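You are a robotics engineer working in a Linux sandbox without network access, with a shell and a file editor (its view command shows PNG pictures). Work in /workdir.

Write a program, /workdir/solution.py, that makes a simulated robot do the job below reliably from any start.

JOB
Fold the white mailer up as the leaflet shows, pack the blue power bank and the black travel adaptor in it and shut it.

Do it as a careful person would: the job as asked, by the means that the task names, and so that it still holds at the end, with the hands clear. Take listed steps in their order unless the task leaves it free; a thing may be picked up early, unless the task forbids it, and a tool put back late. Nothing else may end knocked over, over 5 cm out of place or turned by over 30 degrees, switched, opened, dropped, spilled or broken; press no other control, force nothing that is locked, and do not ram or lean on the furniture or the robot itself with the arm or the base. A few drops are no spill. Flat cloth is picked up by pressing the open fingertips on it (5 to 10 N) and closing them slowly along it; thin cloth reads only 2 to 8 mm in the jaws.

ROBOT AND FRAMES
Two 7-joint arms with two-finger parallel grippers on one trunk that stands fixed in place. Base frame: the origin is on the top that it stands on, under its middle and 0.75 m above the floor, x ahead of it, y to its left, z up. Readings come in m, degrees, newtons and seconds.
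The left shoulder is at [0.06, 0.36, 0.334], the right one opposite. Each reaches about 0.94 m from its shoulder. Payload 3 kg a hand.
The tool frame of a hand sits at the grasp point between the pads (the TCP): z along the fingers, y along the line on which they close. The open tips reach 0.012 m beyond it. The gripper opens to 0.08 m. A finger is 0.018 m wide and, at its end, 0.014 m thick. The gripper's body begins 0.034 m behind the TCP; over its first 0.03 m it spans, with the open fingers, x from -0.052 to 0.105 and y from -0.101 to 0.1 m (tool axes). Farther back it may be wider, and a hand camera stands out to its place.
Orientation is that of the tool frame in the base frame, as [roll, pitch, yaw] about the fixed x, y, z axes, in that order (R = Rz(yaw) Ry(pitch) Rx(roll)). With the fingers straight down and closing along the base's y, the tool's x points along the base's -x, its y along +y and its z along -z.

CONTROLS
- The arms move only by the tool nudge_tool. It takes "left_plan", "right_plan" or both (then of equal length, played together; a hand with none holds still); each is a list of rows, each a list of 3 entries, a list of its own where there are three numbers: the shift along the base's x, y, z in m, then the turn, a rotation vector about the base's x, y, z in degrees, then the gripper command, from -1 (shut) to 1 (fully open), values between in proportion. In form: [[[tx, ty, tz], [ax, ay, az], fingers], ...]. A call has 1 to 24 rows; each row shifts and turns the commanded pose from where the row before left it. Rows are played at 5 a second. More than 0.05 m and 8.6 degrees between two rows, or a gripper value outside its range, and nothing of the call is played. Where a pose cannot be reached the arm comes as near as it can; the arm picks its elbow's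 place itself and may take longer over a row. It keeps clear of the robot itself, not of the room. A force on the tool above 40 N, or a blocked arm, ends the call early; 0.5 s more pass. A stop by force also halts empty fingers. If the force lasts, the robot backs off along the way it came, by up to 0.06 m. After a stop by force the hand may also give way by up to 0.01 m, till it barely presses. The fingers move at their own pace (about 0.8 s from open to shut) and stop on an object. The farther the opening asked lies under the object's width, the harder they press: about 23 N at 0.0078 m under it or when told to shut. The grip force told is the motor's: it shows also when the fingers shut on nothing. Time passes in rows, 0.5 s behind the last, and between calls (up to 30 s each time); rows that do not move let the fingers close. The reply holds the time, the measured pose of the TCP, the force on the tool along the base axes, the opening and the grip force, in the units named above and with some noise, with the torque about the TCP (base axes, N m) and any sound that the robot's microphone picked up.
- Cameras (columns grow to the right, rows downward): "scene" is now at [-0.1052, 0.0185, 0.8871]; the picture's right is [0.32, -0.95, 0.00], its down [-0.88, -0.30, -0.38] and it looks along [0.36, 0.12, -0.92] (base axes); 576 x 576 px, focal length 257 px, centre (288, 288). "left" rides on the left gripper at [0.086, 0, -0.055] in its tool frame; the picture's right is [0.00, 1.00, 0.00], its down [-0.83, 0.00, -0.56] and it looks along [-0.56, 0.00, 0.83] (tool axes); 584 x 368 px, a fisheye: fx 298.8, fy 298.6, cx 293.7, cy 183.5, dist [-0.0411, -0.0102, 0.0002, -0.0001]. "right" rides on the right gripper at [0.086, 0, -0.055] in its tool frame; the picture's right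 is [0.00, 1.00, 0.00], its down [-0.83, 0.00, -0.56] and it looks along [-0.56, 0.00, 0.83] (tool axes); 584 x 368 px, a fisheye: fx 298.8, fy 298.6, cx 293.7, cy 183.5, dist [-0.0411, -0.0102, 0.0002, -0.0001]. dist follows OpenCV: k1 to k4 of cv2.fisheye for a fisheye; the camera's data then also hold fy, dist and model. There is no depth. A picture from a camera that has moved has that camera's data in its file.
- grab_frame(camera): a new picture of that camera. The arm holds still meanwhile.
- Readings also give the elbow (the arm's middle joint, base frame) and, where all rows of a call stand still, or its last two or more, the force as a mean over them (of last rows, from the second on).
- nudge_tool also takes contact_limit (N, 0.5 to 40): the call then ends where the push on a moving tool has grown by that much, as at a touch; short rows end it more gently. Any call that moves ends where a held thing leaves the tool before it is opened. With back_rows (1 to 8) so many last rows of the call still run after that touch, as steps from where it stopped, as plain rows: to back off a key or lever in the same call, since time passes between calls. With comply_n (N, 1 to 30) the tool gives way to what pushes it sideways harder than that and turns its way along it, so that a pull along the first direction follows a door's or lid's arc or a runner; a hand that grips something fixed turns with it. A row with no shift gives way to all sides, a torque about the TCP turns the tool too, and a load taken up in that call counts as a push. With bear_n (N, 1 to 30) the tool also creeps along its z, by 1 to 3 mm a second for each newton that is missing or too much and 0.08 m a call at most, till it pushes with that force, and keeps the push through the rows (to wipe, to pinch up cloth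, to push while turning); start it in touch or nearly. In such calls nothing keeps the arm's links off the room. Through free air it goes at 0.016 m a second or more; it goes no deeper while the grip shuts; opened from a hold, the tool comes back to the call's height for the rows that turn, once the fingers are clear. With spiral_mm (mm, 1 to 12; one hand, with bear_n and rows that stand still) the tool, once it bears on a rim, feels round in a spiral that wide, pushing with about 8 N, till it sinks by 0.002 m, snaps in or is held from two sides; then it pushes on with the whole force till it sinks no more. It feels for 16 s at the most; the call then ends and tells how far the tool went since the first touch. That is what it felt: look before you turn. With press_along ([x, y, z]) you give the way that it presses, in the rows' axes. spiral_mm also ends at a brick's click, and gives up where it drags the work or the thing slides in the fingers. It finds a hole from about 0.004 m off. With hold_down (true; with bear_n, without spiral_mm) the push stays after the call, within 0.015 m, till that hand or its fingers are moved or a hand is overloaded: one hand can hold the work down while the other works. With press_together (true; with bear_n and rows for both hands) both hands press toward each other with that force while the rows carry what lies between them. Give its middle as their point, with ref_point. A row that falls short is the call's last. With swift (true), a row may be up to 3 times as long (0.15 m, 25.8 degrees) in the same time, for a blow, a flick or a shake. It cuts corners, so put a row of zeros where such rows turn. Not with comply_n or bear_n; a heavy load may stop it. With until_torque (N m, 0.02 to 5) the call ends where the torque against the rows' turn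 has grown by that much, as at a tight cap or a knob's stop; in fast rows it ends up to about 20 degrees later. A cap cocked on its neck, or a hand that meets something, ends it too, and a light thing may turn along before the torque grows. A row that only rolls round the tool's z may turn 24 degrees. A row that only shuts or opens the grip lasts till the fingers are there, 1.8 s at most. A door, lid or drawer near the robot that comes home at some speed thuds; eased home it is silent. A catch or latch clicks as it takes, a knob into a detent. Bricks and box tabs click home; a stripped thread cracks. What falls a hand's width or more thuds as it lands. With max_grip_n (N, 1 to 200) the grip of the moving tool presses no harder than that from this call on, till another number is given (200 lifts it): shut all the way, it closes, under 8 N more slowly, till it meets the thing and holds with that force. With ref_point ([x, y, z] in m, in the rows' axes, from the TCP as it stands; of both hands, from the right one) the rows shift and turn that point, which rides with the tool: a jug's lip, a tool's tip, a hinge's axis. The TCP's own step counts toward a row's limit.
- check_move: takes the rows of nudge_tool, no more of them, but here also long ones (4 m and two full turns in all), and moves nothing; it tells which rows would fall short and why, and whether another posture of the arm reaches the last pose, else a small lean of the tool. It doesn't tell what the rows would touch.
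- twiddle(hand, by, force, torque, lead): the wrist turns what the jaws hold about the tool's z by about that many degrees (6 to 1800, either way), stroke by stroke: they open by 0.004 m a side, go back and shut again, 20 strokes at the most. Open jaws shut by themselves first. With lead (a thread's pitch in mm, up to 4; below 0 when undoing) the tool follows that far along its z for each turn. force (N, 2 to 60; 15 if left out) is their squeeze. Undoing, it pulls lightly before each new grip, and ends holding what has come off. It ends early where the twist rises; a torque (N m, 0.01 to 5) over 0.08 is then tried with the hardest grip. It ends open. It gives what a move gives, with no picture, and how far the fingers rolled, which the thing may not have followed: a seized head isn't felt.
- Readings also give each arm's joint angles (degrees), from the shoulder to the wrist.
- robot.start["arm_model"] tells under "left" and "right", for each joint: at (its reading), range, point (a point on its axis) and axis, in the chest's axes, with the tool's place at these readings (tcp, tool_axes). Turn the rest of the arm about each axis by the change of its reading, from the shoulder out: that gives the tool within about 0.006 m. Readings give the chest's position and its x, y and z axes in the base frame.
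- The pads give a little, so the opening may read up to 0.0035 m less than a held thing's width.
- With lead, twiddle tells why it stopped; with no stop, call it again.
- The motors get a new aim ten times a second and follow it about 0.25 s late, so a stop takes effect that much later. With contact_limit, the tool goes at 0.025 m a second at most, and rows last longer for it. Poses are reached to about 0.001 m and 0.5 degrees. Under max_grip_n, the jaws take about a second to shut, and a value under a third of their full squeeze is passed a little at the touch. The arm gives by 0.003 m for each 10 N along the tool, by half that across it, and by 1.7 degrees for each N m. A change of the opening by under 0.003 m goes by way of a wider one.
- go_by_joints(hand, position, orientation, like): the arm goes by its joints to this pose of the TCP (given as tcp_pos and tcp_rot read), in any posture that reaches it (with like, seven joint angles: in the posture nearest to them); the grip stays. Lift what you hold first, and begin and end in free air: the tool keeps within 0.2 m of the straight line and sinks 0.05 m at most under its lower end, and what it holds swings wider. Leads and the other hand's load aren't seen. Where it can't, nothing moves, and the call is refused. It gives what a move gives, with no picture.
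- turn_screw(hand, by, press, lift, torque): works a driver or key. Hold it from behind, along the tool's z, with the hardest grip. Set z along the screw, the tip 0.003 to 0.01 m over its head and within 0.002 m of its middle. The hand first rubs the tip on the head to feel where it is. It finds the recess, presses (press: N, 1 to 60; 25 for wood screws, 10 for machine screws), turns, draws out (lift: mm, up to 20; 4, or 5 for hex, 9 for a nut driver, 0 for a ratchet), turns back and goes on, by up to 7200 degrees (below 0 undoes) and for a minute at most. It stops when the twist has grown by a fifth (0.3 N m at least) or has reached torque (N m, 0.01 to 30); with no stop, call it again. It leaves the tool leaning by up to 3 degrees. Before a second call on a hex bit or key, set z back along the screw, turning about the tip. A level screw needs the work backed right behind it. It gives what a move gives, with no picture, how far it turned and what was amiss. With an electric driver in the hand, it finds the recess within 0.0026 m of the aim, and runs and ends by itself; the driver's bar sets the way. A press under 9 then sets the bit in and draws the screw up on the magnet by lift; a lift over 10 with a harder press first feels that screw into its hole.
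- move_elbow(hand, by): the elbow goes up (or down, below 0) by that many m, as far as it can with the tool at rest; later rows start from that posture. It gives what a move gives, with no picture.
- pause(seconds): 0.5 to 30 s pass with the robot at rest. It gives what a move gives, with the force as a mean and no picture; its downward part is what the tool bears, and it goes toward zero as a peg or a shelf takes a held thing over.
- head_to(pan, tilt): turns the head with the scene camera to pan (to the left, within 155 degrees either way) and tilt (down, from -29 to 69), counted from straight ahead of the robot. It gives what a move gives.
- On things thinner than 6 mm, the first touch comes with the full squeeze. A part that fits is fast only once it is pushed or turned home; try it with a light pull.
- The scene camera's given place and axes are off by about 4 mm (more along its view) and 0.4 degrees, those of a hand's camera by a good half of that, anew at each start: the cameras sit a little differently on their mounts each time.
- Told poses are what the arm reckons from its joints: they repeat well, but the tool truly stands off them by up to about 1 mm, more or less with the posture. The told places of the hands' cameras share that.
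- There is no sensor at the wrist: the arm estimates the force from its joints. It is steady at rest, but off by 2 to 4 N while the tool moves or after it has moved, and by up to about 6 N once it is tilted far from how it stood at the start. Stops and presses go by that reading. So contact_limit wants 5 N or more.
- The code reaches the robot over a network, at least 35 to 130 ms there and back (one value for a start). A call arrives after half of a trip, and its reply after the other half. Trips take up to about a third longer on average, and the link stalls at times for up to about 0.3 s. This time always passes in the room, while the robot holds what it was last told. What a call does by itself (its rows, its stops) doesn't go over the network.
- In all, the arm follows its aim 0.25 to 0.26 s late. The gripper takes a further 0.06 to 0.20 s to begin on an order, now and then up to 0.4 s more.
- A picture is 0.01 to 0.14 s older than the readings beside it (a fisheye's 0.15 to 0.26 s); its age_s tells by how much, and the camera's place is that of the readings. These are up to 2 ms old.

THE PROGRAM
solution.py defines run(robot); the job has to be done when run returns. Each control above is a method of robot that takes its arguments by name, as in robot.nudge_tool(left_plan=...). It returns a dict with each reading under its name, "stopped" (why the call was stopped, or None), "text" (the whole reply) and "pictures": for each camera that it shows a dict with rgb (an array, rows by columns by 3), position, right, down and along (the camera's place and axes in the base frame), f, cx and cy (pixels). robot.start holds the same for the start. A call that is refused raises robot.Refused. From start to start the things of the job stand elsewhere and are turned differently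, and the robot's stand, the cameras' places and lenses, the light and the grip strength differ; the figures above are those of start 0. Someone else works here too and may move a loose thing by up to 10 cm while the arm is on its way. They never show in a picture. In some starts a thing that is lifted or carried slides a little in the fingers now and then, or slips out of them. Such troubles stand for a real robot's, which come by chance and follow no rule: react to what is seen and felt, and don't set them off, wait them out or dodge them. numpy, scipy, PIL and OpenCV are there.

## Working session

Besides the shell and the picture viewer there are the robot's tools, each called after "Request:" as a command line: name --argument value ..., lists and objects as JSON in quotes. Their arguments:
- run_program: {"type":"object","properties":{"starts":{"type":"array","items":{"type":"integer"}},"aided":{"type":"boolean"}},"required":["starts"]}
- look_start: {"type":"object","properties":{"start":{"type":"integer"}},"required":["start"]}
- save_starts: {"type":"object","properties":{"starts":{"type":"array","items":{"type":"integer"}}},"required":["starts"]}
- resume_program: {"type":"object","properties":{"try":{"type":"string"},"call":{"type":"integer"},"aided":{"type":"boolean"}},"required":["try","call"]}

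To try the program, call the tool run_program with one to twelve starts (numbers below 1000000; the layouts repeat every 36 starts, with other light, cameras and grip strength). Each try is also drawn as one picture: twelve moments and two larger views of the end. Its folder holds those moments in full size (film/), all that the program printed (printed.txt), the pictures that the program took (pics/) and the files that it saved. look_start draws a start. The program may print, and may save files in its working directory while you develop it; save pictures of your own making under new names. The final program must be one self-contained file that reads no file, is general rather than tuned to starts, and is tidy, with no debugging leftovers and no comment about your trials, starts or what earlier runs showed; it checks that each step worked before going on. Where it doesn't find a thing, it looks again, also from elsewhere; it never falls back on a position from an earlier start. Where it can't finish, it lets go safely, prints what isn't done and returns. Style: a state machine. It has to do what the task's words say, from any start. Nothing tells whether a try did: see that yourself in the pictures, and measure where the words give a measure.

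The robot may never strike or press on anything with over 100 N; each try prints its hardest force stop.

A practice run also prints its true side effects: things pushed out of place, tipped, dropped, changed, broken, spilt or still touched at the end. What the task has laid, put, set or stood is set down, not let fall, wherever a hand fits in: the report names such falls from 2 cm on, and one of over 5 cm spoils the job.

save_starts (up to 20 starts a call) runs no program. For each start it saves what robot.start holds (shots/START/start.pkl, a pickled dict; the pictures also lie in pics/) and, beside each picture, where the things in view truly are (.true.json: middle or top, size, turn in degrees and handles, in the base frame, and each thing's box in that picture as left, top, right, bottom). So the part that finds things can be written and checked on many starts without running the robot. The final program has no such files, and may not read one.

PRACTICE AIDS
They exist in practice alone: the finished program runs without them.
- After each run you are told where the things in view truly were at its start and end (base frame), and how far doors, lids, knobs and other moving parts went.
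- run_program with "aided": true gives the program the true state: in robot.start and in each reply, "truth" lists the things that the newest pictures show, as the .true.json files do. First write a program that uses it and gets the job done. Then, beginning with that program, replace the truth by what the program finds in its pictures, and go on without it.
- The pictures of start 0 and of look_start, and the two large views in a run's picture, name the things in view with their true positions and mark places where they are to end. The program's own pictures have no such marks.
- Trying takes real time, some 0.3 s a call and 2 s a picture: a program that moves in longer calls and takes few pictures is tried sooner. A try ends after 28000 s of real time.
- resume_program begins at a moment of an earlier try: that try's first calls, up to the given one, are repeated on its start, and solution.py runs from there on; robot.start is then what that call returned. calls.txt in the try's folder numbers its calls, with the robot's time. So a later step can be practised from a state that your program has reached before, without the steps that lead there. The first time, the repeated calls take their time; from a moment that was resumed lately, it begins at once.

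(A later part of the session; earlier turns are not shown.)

```bash
cd /workdir; ls; ls dev dev/src; wc -l dev/*.py dev/src/*.py; cat dev/build.sh dev/logs.sh
```

```text
__pycache__
dev
pics
runs
shots
solution.py
start0
tmp
dev:
build.sh
cam.py
devtools.py
e1.py
e10.py
e11.py
e2.py
e3.py
e4.py
e5.py
e6.py
e7.py
e8.py
e9.py
fitcol.py
fold.py
kin.py
last.sh
lib.py
logs.sh
mk.sh
off.py
push.py
src
steps.py
steps2.py
steps3.py
steps4.py
titems.py
tpush.py
x1.py
x2.py
x3.py
x4.py
x5.py
x6.py
x7.py
x8.py
x9.py
y1.py
y2.py
y3.py
y4.py
y5.py
y6.py
y7.py
y8.py
y9.py

dev/src:
a_geo.py
b_arm.py
c_blank.py
f_items.py
g_slide.py
h_fold.py
    13 dev/cam.py
    95 dev/devtools.py
    17 dev/e1.py
    25 dev/e10.py
    14 dev/e11.py
    15 dev/e2.py
    24 dev/e3.py
    36 dev/e4.py
    32 dev/e5.py
    25 dev/e6.py
    25 dev/e7.py
    30 dev/e8.py
    16 dev/e9.py
    26 dev/fitcol.py
    37 dev/fold.py
    30 dev/kin.py
    70 dev/lib.py
    10 dev/off.py
    79 dev/push.py
   106 dev/steps.py
    49 dev/steps2.py
    48 dev/steps3.py
    39 dev/steps4.py
    32 dev/titems.py
    22 dev/tpush.py
    14 dev/x1.py
    49 dev/x2.py
    13 dev/x3.py
    25 dev/x4.py
    56 dev/x5.py
    18 dev/x6.py
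    10 dev/x7.py
    10 dev/x8.py
    15 dev/x9.py
    62 dev/y1.py
    60 dev/y2.py
    13 dev/y3.py
    21 dev/y4.py
     8 dev/y5.py
    11 dev/y6.py
    31 dev/y7.py
    17 dev/y8.py
    15 dev/y9.py
    70 dev/src/a_geo.py
   234 dev/src/b_arm.py
   161 dev/src/c_blank.py
   115 dev/src/f_items.py
    78 dev/src/g_slide.py
    18 dev/src/h_fold.py
  2039 total
#!/bin/bash
cd /workdir; cat dev/src/*.py dev/devtools.py "$@" > solution.py; python3 -m py_compile solution.py
#!/bin/bash
cd /workdir; n=$(ls runs | tail -1 | cut -d_ -f1); for d in runs/${2:-$n}_*; do echo "== $d"; cut -c1-${1:-220} $d/log.txt; done
```

```bash
cd /workdir; cat dev/src/a_geo.py dev/src/b_arm.py
```

```text
import math
from collections import namedtuple

import cv2
import numpy as np
from scipy.spatial.transform import Rotation

# ---------------------------------------------------------------------------- geometry

Pose = namedtuple("Pose", "p R")
HANDS = ("left", "right")
SIDE = {"left": 1, "right": -1}
OTHER = {"left": "right", "right": "left"}
UP = np.array([0.0, 0.0, 1.0])
DOWN = np.diag([-1.0, 1.0, -1.0])
TIP = 0.0124
TIP_CORNERS = np.array([(x, y, TIP) for x in (-0.009, 0.009) for y in (-0.0145, 0.0145)])


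class Trouble(Exception):
    """A step that did not work."""


def vec(*values):
    return np.array(values, float)


def heading(degrees):
    return vec(math.cos(math.radians(degrees)), math.sin(math.radians(degrees)), 0)


def bearing(v):
    return math.degrees(math.atan2(v[1], v[0]))


def wrap(degrees, middle=0.0):
    return (degrees - middle + 180) % 360 - 180 + middle


def about(axis, degrees):
    return Rotation.from_rotvec(np.asarray(axis) * degrees, degrees=True).as_matrix()


def turned(v, degrees):
    """Plane vectors turned about the origin; broadcasts."""
    c, s = np.cos(np.radians(degrees)), np.sin(np.radians(degrees))
    return np.stack([c * v[..., 0] - s * v[..., 1], s * v[..., 0] + c * v[..., 1]], -1)


def attitude(yaw, lean=0.0, toward=0.0):
    """Fingers down with the camera on the side opposite to yaw, the wrist leaning toward a bearing."""
    return about(heading(toward + 90), lean) @ about(UP, yaw) @ DOWN


def extent(R, direction):
    """How far the shut fingertips stand out from the TCP along a direction."""
    return float((TIP_CORNERS @ R.T @ direction).max())


def tip_over(point, height, R):
    """The pose with the shut fingertips over a point and their lowest corner at a height."""
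    p = vec(point[0], point[1], 0) - R[:, 2] * TIP
    p[2] = height + extent(R, -UP)
    return Pose(p, R)


def shifted(pose, shift):
    return Pose(pose.p + shift, pose.R)


# ---------------------------------------------------------------------------- model of the arms

FOOT = {"left": vec(0.06, 0.36, 0), "right": vec(0.06, -0.36, 0)}
JOINT_LOW = vec(-164, -99, -164, 6, -164, -33, -209)
JOINT_HIGH = vec(164, 99, 164, 174, 164, 179, 119)
LINKS = ((0, 0.333, 0), (0, 0, -90), (0, 0.316, 90), (0.0825, 0, 90), (-0.0825, 0.384, -90), (0, 0, 90),
         (0.088, 0, 90))
# Capsules (link, end, end, radius); link 7 is the tool frame.
CAPSULES = ((0, (0, 0, -0.27), (0, 0, -0.2), 0.075), (0, (0, 0, -0.15), (0, 0, 0), 0.06),
            (0, (0, -0.07, 0), (0, 0.07, 0), 0.06), (2, (0, 0, -0.22), (0, 0, -0.07), 0.06),
            (2, (0.0825, -0.06, 0), (0.0825, 0.06, 0), 0.055), (4, (0, 0, -0.32), (0, 0, -0.2), 0.055),
            (4, (0, -0.04, -0.2), (0, -0.085, -0.05), 0.04), (4, (0, 0, 0), (0, -0.08, 0), 0.05),
            (5, (0.088, -0.01, 0), (0.088, 0.04, 0), 0.046), (6, (0, 0, 0.06), (0, 0, 0.09), 0.045),
            (7, (0, -0.075, -0.068), (0, 0.075, -0.068), 0.034), (7, (0.04, 0, -0.09), (0.088, 0, -0.062), 0.022))
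BALLS_EACH = 5
WRIST_BALLS = slice(6 * BALLS_EACH, None)
POST = np.array([(0, 0, 0.02, 0.05)] + [(x, 0, 0.085, 0.032) for x in (-0.08, -0.04, 0, 0.025, 0.048)]
                + [(-0.16 * (z - 0.1), 0, z, 0.022) for z in np.arange(0.12, 0.85, 0.03)])


def link_frames(hand, q):
    m = -SIDE[hand]
    angles = np.radians([m * q[0], q[1], m * q[2], -q[3], m * q[4], 180 - q[5], m * q[6] + 180])
    frame, frames = np.eye(4), []
    frame[:3, 3] = FOOT[hand] + 0.001 * UP
    for (a, d, twist), angle in zip(LINKS, angles):
        ct, st = math.cos(math.radians(twist)), math.sin(math.radians(twist))
        c, s = math.cos(angle), math.sin(angle)
        frame = frame @ np.array([[c, -s, 0, a], [s * ct, c * ct, -st, -st * d], [s * st, c * st, ct, ct * d],
                                  [0, 0, 0, 1]])
        frames.append(frame)
    tool = frame.copy()
    tool[:3, 3] += 0.2072 * frame[:3, 2]
    return frames + [tool]


def polar(hand, pose):
    """A pose as seen from the arm's foot: bearing, radius, height, twist of the hand and its lean."""
    offset = pose.p - FOOT[hand]
    azimuth = bearing(offset)
    R = about(UP, -azimuth) @ pose.R
    axis = np.cross(UP, -R[:, 2])
    lean = axis * math.degrees(math.acos(np.clip(-R[2, 2], -1, 1))) / max(np.linalg.norm(axis), 1e-9)
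    level = about(lean, -1) @ R
    twist = wrap(bearing(-level[:, 0]), -45 * SIDE[hand])
    return vec(azimuth, math.hypot(*offset[:2]), pose.p[2], twist, lean[0], lean[1])


def from_polar(hand, values):
    azimuth, radius, height, twist, lean_x, lean_y = values
    R = about(UP, azimuth) @ about(vec(lean_x, lean_y, 0), 1) @ about(UP, twist) @ DOWN
    return Pose(FOOT[hand] + radius * heading(azimuth) + height * UP, R)


def posture(hand, pose):
    """Joint angles with the elbow up that reach a pose, or None."""
    m = -SIDE[hand]
    azimuth, _, _, twist, _, _ = polar(hand, pose)
    q = vec(m * azimuth, 15, 0, 145, 0, 20, np.clip(-m * twist, -205, 115))
    for i in range(40):
        frames = link_frames(hand, q)
        tool = frames[7]
        error = np.r_[pose.p - tool[:3, 3], 0.3 * Rotation.from_matrix(pose.R @ tool[:3, :3].T).as_rotvec()]
        if i > 8 and np.linalg.norm(error) < 1e-4:
            return q
        axes = np.array([f[:3, 2] for f in frames[:7]]) * vec(m, 1, m, -1, m, -1, m)[:, None]
        arms = tool[:3, 3] - np.array([f[:3, 3] for f in frames[:7]])
        jacobian = np.vstack([np.cross(axes, arms).T, 0.3 * axes.T])
        inverse = jacobian.T @ np.linalg.inv(jacobian @ jacobian.T + 1e-5 * np.eye(6))
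        change = np.degrees(inverse @ error)
        if i < 8:
            change -= 0.6 * (np.eye(7) - inverse @ jacobian) @ (q * vec(0, 0, 1, 0, 1, 0, 0))
        q = np.clip(q + change * min(1, 20 / max(np.abs(change).max(), 1e-9)), JOINT_LOW, JOINT_HIGH)
    return None


def balls(hand, q):
    """The arm as balls: rows of x, y, z, radius."""
    frames, rows = link_frames(hand, q), []
    for link, a, b, radius in CAPSULES:
        points = np.linspace(a, b, BALLS_EACH) @ frames[link][:3, :3].T + frames[link][:3, 3]
        rows.append(np.c_[points, np.full(BALLS_EACH, radius)])
    return np.vstack(rows)


def gap_between(a, b):
    return float((np.linalg.norm(a[:, None, :3] - b[None, :, :3], axis=2) - a[:, None, 3] - b[None, :, 3]).min())


def clearance(hand, q, other_q):
    """The least room between an arm and its own foot, the post and the other arm."""
    own = balls(hand, q)
    return min(gap_between(own[WRIST_BALLS], own[:3 * BALLS_EACH]),
               gap_between(own, np.vstack([POST, balls(OTHER[hand], other_q)])))


# ---------------------------------------------------------------------------- moving the arms

OPEN = 0.08


def rest_pose(hand):
    return Pose(FOOT[hand] + vec(0.36, 0, 0.26), attitude(0))


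REST_POSTURE = {hand: posture(hand, rest_pose(hand)) for hand in HANDS}


class Rig:
    """Keeps track of the commanded poses and turns paths of poses into rows."""

    def __init__(self, robot):
        self.robot = robot
        self.reading = robot.start
        self.aim = {hand: self.pose(hand) for hand in HANDS}
        self.opening = {hand: self.gap(hand) for hand in HANDS}
        self.walls = (-1.0, 1.0)

    def call(self, name, **arguments):
        reply = getattr(self.robot, name)(**arguments)
        if "time_s" in reply:
            self.reading = reply
        return reply

    def pose(self, hand):
        R = Rotation.from_euler("xyz", self.reading[hand + "_tcp_rot"], degrees=True).as_matrix()
        return Pose(vec(*self.reading[hand + "_tcp_pos"]), R)

    def joints(self, hand):
        return vec(*self.reading[hand + "_joint angles"])

    def force(self, hand):
        return vec(*self.reading[hand + "_contact_force"])

    def gap(self, hand):
        return self.reading[hand + "_finger_gap"]

    def rows(self, paths, step):
        rows = {hand: [] for hand in paths}
        last = {hand: self.aim[hand] for hand in paths}
        for i in range(max(len(path) for path in paths.values())):
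            moves = {}
            for hand, path in paths.items():
                pose = path[min(i, len(path) - 1)]
                moves[hand] = (pose.p - last[hand].p,
                               Rotation.from_matrix(pose.R @ last[hand].R.T).as_rotvec(degrees=True))
                last[hand] = pose
            count = max(1, *(math.ceil(max(np.linalg.norm(shift) / step, np.linalg.norm(turn) / 8.4) - 1e-6)
                             for shift, turn in moves.values()))
            for hand, (shift, turn) in moves.items():
                rows[hand] += [((shift / count).tolist(), (turn / count).tolist())] * count
        return rows, last

    def move(self, paths, step=0.048, wait=0, **options):
        """Plays a pose or a list of poses for each hand named; False if it was stopped or fell short."""
        paths = {hand: [path] if isinstance(path, Pose) else path for hand, path in paths.items()}
        rows, ends = self.rows(paths, step)
        plans = {hand: [[list(shift), list(turn), float(np.clip(2 * self.opening[hand] / OPEN - 1, -1, 1))]
                        for shift, turn in rows[hand] + [([0, 0, 0], [0, 0, 0])] * wait] for hand in paths}
        count = len(next(iter(plans.values())))
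        size = math.ceil(count / math.ceil(count / 24))
        for first in range(0, count, size):
            reply = self.call("nudge_tool", **{hand + "_plan": plan[first:first + size]
                                               for hand, plan in plans.items()}, **options)
            if reply["stopped"] or "out of reach" in reply["text"]:
                self.aim.update({hand: self.pose(hand) for hand in (HANDS if reply["stopped"] else paths)})
                return False
        self.aim.update(ends)
        return True

    def must(self, paths, **options):
        if not self.move(paths, **options):
            raise Trouble("a move was stopped or fell short")

    def feel(self, hand, pose, step=0.001, limit=5):
        """Moves a hand toward a pose till it touches; the other hand then takes up its press again."""
        other, press = OTHER[hand], self.aim[OTHER[hand]]
        touched = not self.move({hand: pose}, step=step, contact_limit=limit)
        if np.linalg.norm(self.aim[other].p - press.p) > 0.001:
            self.must({other: press}, step=0.003)
        return touched

    def grip(self, hand, opening, **options):
        self.opening[hand] = opening
        self.move({hand: self.aim[hand]}, **options)

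    def by(self, hand, shift, **options):
        return self.move({hand: shifted(self.aim[hand], shift)}, **options)

    def swing(self, goals):
        """Takes hands through free air, each round its own foot, and puts their elbows right."""
        ends = {hand: (polar(hand, self.aim[hand]), polar(hand, goal)) for hand, goal in goals.items()}
        for count in range(1, 60):
            paths = {hand: [from_polar(hand, values) for values in np.linspace(a, b, count + 1)[1:]]
                     for hand, (a, b) in ends.items()}
            if len(next(iter(self.rows(paths, 0.048)[0].values()))) == count:
                break
        arrived = self.move(paths)
        for hand, goal in goals.items():
            q = posture(hand, goal)
            if q is not None and (not arrived or np.abs(q - self.joints(hand)).max() > 35):
                try:
                    reply = self.call("go_by_joints", hand=hand, position=goal.p.tolist(), like=q.tolist(),
                                      orientation=Rotation.from_matrix(goal.R).as_euler("xyz", degrees=True).tolist())
                    self.aim[hand] = self.pose(hand) if reply["stopped"] else goal
                except self.robot.Refused:
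                    pass
            if np.linalg.norm(self.pose(hand).p - goal.p) > 0.01:
                raise Trouble("the %s hand did not get to its place" % hand)

    def reach(self, hand, pose, opening, slow=0.004):
        """Comes down on a pose from above, the last bit slowly."""
        self.opening[hand] = opening
        self.swing({hand: shifted(pose, 0.07 * UP)})
        self.must({hand: shifted(pose, slow * UP)}, step=0.022)
        return self.move({hand: pose}, step=0.003)

    def rest(self, *hands):
        goals = {hand: rest_pose(hand) for hand in hands if np.linalg.norm(self.aim[hand].p - rest_pose(hand).p) > 0.02}
        if goals:
            self.swing(goals)

    def ease(self, hand, pose):
        """How far a pose keeps from the joints' ends and from the rest of the robot: 1 is ample, under 0 too little."""
        q = posture(hand, pose)
        if q is None:
            return -1.0
        joints = min((q - JOINT_LOW).min(), (JOINT_HIGH - q).min() + 2, (q[5] + 4) * 1.2, (100 - abs(q[4])) / 2)
        room = clearance(hand, q, REST_POSTURE[OTHER[hand]])
        body = balls(hand, q)
        walls = min((body[:, 1] - body[:, 3]).min() - self.walls[0], self.walls[1] - (body[:, 1] + body[:, 3]).max())
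        return min(1.0, (joints - 4) / 12, (room - 0.012) / 0.03, walls / 0.02)
```

```bash
cd /workdir; cat dev/steps3.py dev/y8.py dev/y9.py dev/devtools.py
```

```text
def wall(rig, box, hand, Y=0.004):
    sx = -SIDE[hand]; R = attitude(box.yaw + 90); h = hand[0]; other = OTHER[hand]; press = rig.aim[other]
    def face(X, z): return tip_over(box.at(sx * (X + 0.0145 + rig.opening[hand] / 2), Y), z, R)
    def edge(o, s, ov, bias=0.0):
        X, z = chain(o, s, 0.07 - (ov if o + s > 90 else 0)); return face(X - bias, z - (ov if o + s <= 90 else 0))
    def side(X, z): return tip_over(box.at(sx * (X + 0.009), 0), z, attitude(box.yaw + 90 + 90 * sx))
    def sedge(o, s, ov, bias):
        X, z = chain(o, s, 0.07); return side(X - np.interp(z, (0, 0.008, 0.03, 0.07), (0.003, 0.004, 0.004, 0.002)), z - ov)
    come(rig, hand, side(0.251, 0.0), 0, 0.003, forward); rig.say('over', h + 'q')
    rig.move({hand: side(0.251, -0.002)}, step=0.001, wait=2); z0 = rig.pose(hand).p[2] - TIP; log('z0', z0, rig.force(hand))
    z0 += 0.0008; rig.must({hand: side(0.251, z0)}, wait=1); log(rig.pose(hand).p, rig.force(hand))
    rig.feel(hand, side(0.235, z0)); rig.say('touched')
    err = float((rig.pose(hand).p - side(0.243, 0).p) @ heading(box.yaw)) * sx; log('err', err)
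    box = box.moved(err * sx * heading(box.yaw))
    rig.must({hand: side(0.240, z0)}, step=0.001, wait=1); rig.say('pushed')
    rig.must({hand: [sedge(o, s, -z0, 0.002) for o, s in ((0.3, 0.3), (1, 1), (2, 2), (3.5, 4), (5, 7), (7, 10), (10, 14), (13, 19), (16, 23), (19, 26))]}); rig.say('19', h + 'q')
    rig.must({hand: [sedge(o, s, -z0, 0.002) for o, s in ((25, 29), (31, 32), (38, 35), (45, 38), (50, 42))]}, step=0.008, wait=10); rig.say('held', h)
    rig.must({hand: [side(0.19, 0.12), side(0.225, 0.10), face(0.245, 0.08), face(0.25, 0.04)]}, step=0.015); rig.say('rest', h + 'q')
    if rig.ang.get(h + 'o', 0) < 8: raise Trouble('no lift')
    box = fine_box(rig)
    ov = 0.015
    rig.must({hand: [edge(o, s, ov, 0.001) for o, s in ((18, 2), (22, 3), (25, 5), (27, 11), (28, 22), (33, 25), (38, 29), (45, 33), (52, 37), (62, 41), (75, 46))]}, step=0.012); rig.say('75,46', h)
    if rig.ang[h + 'o'] < 50: raise Trouble('no lift')
    for op in (0.016, 0.032, 0.048, 0.065):
        rig.opening[hand] = op; rig.must({hand: edge(75, 46, ov, 0.001)})
    rig.must({hand: [edge(o, s, 0.015) for o, s in ((87, 55), (90, 70), (90, 80), (90, 90))] + [face(0.033, 0.063)]}, step=0.008); rig.say('down')
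    for op in (0.056, 0.048):
        rig.opening[hand] = op; rig.must({hand: face(0.033, 0.063)})
    rig.must({hand: face(0.033, 0.033)}, step=0.005); rig.say('deep')
    def go(op, X, z, wait=1, **kw):
        rig.opening[hand] = op
        if not rig.move({hand: tip_over(box.at(sx * X, Y), z, R)}, step=0.002, wait=wait, **kw): rig.move({other: press}, step=0.003)
        rig.say('op %.4f X %.4f z %.4f grip%.0f' % (op, X, z, rig.reading[hand + '_grip_force'])); return rig.reading['text'].count('click')
    for op, X, z in ((0.04, 0.0755, 0.033), (0.032, 0.0795, 0.033), (0.024, 0.0835, 0.032), (0.02, 0.085, 0.0335), (0.016, 0.087, 0.0355), (0.012, 0.0885, 0.0375), (0.0085, 0.0895, 0.039)): go(op, X, z, 2 * (op < 0.024))
    clicks = go(0, 0.0885, 0.039, 4, max_grip_n=6)
    for z in (0.034, 0.031, 0.029, 0.027, 0.025):
        clicks += go(0, 0.0885, z)
        if clicks >= 2 or rig.force(hand)[2] > 25: break
    rig.must({hand: tip_over(box.at(sx * 0.0895, Y), 0.034, R)}); rig.grip(hand, 0.03, max_grip_n=200); rig.say('open')
    leave(rig, hand, 0.055)
def hold_front(rig, hand, goal, X=0.06):
    rig.look(); box = fine_box(rig); log(box); sx = -SIDE[hand]
    def pinch(box, dY=0, z=0.056): return tip_over(box.at(sx * X, -0.0615 + dY), z, attitude(box.yaw + 90 + 90 * sx))
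    come(rig, hand, pinch(box, -0.002), 0.024, 0.03); rig.must({hand: pinch(box, -0.002)}, step=0.015)
    rig.opening[hand] = 0.008; rig.must({hand: pinch(box)}, step=0.003); rig.grip(hand, 0, max_grip_n=200); rig.say('pinched', hand[0] + 'q')
    rig.must({hand: pinch(goal)}, step=0.01); rig.say('carried', hand[0] + 'q')
    rig.must({hand: pinch(goal, 0, 0.053)}); rig.say('pressed', hand[0])
    return pinch
def experiment(robot):
    rig = DevRig(robot); rig.opening['left'] = 0.006; rig.aim['left'] = shifted(rig.aim['left'], -0.005 * UP); eyes = TruthEyes(rig); rig.look(); box = fine_box(rig); log(box)
    wall(rig, box, 'right'); leave(rig, 'left', 0.03); home(rig, 'left'); rig.look(); rig.say('free')
    pinch = hold_front(rig, 'right', Place(0.315, -0.06, -90))
    rig.look(); box = fine_box(rig); log(box)
    wall(rig, box, 'left'); home(rig, 'left')
    rig.must({'right': [pinch(Place(0.315, -0.06, -90)), pinch(Place(0.28, 0.0, -90))]}, step=0.01)
    rig.grip('right', 0.024); leave(rig, 'right', 0.03); home(rig, 'right'); rig.look(); rig.say('end')
    rig.things.setdefault(ADAPTOR.name, {'centre': [0.181, 0.719, 0.013], 'yaw': -18})
    eyes.survey('B')
    pack(rig, eyes, ADAPTOR, 0.030)
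    eyes.places[ADAPTOR] = rig.box
    Handler(rig, eyes).put_aside(BANK, rig.box); rig.look('left'); eyes.get(BANK)
    pack(rig, eyes, BANK, -0.026)
    rig.look(); box = fine_box(rig); log(box); rig.say('packed')
    raise_lid(rig, box); box = fine_box(rig); log(box)
    shut_lid(rig, box)
def experiment(robot):
    rig = DevRig(robot); rig.opening['left'] = 0.006; rig.aim['left'] = shifted(rig.aim['left'], -0.005 * UP); rig.look(); box = fine_box(rig); log(box)
    hand = 'right'; sx = 1
    def side(X, z, Y=0, yaw=0): return tip_over(box.at(sx * (X + 0.009), Y), z, attitude(box.yaw + 90 + 90 * sx + yaw))
    come(rig, hand, side(0.251, 0.0), 0, 0.003, forward)
    for b0, b1, z0, step in ((0.003, 0.004, 0.0005, 0.003), (0.003, 0.004, 0.0005, 0.01), (0.002, 0.004, 0.0005, 0.01), (0.003, 0.005, 0.0012, 0.01), (0.003, 0.003, 0.0012, 0.003), (0.003, 0.005, 0.0018, 0.01)):
        rig.must({hand: [side(0.249, 0.002), side(0.247, z0)]}, step=0.003); rig.feel(hand, side(0.235, z0))
        err = float((rig.pose(hand).p - side(0.243, 0).p) @ heading(box.yaw)) * sx; box = box.moved(err * sx * heading(box.yaw))
        rig.must({hand: side(0.243 - b0, z0)}, step=0.002, wait=1)
        log('---', b0, b1, z0, step, 'err %.4f' % err, np.round(rig.pose(hand).p * 1000, 1), np.round(rig.force(hand)))
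        path = []
        for o, s in ((0.2, 0.3), (0.5, 0.7), (1, 1.4), (2, 2.8), (3, 4)):
            X, z = chain(o, s, 0.07); path.append(side(X - np.interp(z, (0, 0.008), (b0, b1)), z + z0))
        rig.must({hand: path}, step=step); rig.say('up')
        rig.must({hand: side(0.249, z + z0)})


# ============================================================ DEV ONLY
LOG = open('log.txt', 'w')
np.set_printoptions(precision=4, suppress=True, linewidth=200)
def log(*a):
    print(*a, file=LOG); LOG.flush()
SH={'front wall':'F','back wall':'B','lid':'L','tuck flap':'T','left front ear':'lfe','right front ear':'rfe','left back ear':'lbe','right back ear':'rbe','left outer wall':'lo','left wall top':'lt','left inner wall':'li','right outer wall':'ro','right wall top':'rt','right inner wall':'ri','left lid wing':'lw','right lid wing':'rw'}
class DevRig(Rig):
    def __init__(s, robot):
        s.n = 0; s.things = {}; s.ang = {}; s.seen = {}; s.verbose = False; s.box = None
        super().__init__(robot); s.take(robot.start)
        for h in HANDS:
            if robot.start[h + '_grip_force'] > 3: s.opening[h] = 0
    def take(s, r):
        tr = r.get('truth', [])
        if isinstance(tr, dict): tr = tr.get('things', [])
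        s.seen = {}; s.fresh = set()
        for t in tr:
            n = t['name']; s.things[n] = t; s.fresh.add(n)
            if n == 'white mailer': s.box = Place(t['centre'][0], t['centre'][1], t['yaw']); s.tilt = (t.get('tilt'), t['centre'][2])
            elif n.startswith('white mailer ') and n[13:] in SH: s.ang[SH[n[13:]]] = s.seen[SH[n[13:]]] = t['now']
        Y = []
        for n, t in s.things.items():
            if n in s.fresh and n[13:] in ('front wall', 'back wall', 'left outer wall', 'right outer wall'):
                Y.append((n[13:], vec(*t['pivot'])))
        s.pivots = dict(Y)
    def call(s, name, **kw):
        try: r = super().call(name, **kw)
        except s.robot.Refused as e:
            log('   REFUSED', name, str(e)[:200]); raise
        s.n += 1; s.take(r)
        extra = ' '.join(l for l in r['text'].split('\n') if not l.startswith(('left_','right_','time_s','chest','head pan','pictures','truth','left joints','right joints','stopped','stops so far')))
        if name != 'grab_frame' and (r.get('stopped') or extra.strip()): log(f'   [{s.n}] {name}', r.get('stopped') and str(r['stopped'])[:110] or '', extra[:220])
        return r
    def say(s, tag, hands='lr'):
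        r = s.reading; o = f"[{s.n}] {tag} t={r['time_s']:.0f}"
        for h in HANDS:
            if h[0] in hands:
                o += f" | {h[0]} {np.round(s.pose(h).p*1000).astype(int).tolist()} F{np.round(s.force(h)).astype(int).tolist()} g{s.gap(h)*1000:.0f}".replace(', ', ',')
                if 'q' in hands: o += ' q' + str(np.round(s.joints(h)).astype(int).tolist()).replace(' ', '')
        b = s.box
        log(o, f'| box {b.x*1000:.0f},{b.y*1000:.0f},{b.yaw:.0f}' + (f' tilt{s.tilt}' if s.tilt[0] else '') if b else '', ' '.join(f'{k}={v:.0f}' for k, v in sorted(s.seen.items()) if abs(v) > 1.5))
    def look(s, c='scene'): return s.call('grab_frame', camera=c)
class TruthEyes:
    def __init__(s, rig):
        s.rig = rig; s.places = {}; s.room = None
    def survey(s, k=None):
        rig = s.rig; rig.call('head_to', pan=0, tilt=69); rig.look()
        k = k or STAND(rig)
        table, boxes = {'A': ((-0.45, 0.37, -0.68, 0.88), [(-0.41,-0.12,-0.25,0.5), (-0.14,0.11,0.72,0.95)]),
                        'B': ((-0.1, 0.72, -0.59, 0.95), [(0.42,0.7,-0.13,0.9), (0.19,0.43,-0.53,-0.30)]),
                        'C': ((-0.1, 0.72, -0.95, 0.56), [(0.42,0.7,-0.53,0.11), (0.19,0.43,-0.9,-0.68)])}[k]
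        P = Room.cells(); cl = np.zeros(Room.SHAPE, bool)
        for x0, x1, y0, y1 in boxes: cl |= (P[...,0] > x0) & (P[...,0] < x1) & (P[...,1] > y0) & (P[...,1] < y1)
        s.room = Room(table, cl); rig.walls = (table[2], table[3] + 0.03)
        for it in (BANK, ADAPTOR): s.item(it)
    def get(s, it):
        t = s.rig.things[it.name]; s.places[it] = Place(t['centre'][0], t['centre'][1], t['yaw']); return s.places[it]
    def item(s, it):
        s.rig.look()
        for c in HANDS:
            if it.name not in s.rig.fresh: s.rig.look(c)
        if it.name not in s.rig.fresh: log('   not seen', it.name)
        return s.get(it)
    def item_near(s, it, place, hand):
        s.rig.look(hand); p = s.get(it); return p._replace(yaw=wrap(p.yaw, place.yaw))
    def blank(s):
        s.rig.look()
        for it in (BANK, ADAPTOR):
            if it.name in s.rig.fresh: s.get(it)
        s.rig.say('blank', ''); return s.rig.box
def STAND(rig):
    b = rig.box
    if b.y < -0.1: return 'C'
    return 'B' if any(abs(b.x - x) < 0.012 and abs(b.y - y) < 0.012 and abs(wrap(b.yaw - a)) < 5 for x, y, a in ((0.17,0.11,135),(0.08,0.15,-91),(0.16,0.19,-140),(0.08,0.18,-77))) else 'A'
def run(robot):
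    import traceback
    try: experiment(robot)
    except Exception: log(traceback.format_exc())
def fine_box(rig):
    """box place from the pivots of the parts"""
    P = {'front wall': (0, -0.0615), 'back wall': (0, 0.0615), 'left outer wall': (-0.093, 0), 'right outer wall': (0.093, 0)}
    flat = {'tuck flap': (0, 0.254), 'lid': (0, 0.134), 'left lid wing': (-0.082, 0.194), 'right lid wing': (0.082, 0.194)}
    b = rig.box; A = [(0, 0)]; W = [(b.x, b.y)]
    for n, t in rig.things.items():
        if n in rig.fresh and 'pivot' in t and t['pivot'][2] < 0.0035:
            loc = turned(vec(*t['pivot'][:2]) - (b.x, b.y), -b.yaw)
            if n[13:] in P or n[13:] in flat: A.append({**P, **flat}[n[13:]]); W.append(t['pivot'][:2])
    A, W = np.array(A, float), np.array(W, float); a, w = A - A.mean(0), W - W.mean(0)
    if len(A) < 3: return b
    yaw = math.degrees(math.atan2((a[:,0]*w[:,1]-a[:,1]*w[:,0]).sum(), (a*w).sum())); o = W.mean(0) - turned(A.mean(0), yaw)
    res = np.abs(turned(A, yaw) + o - W).max()
    if res > 0.002: log('   fine_box residual', res)
    return Place(o[0], o[1], yaw)
```

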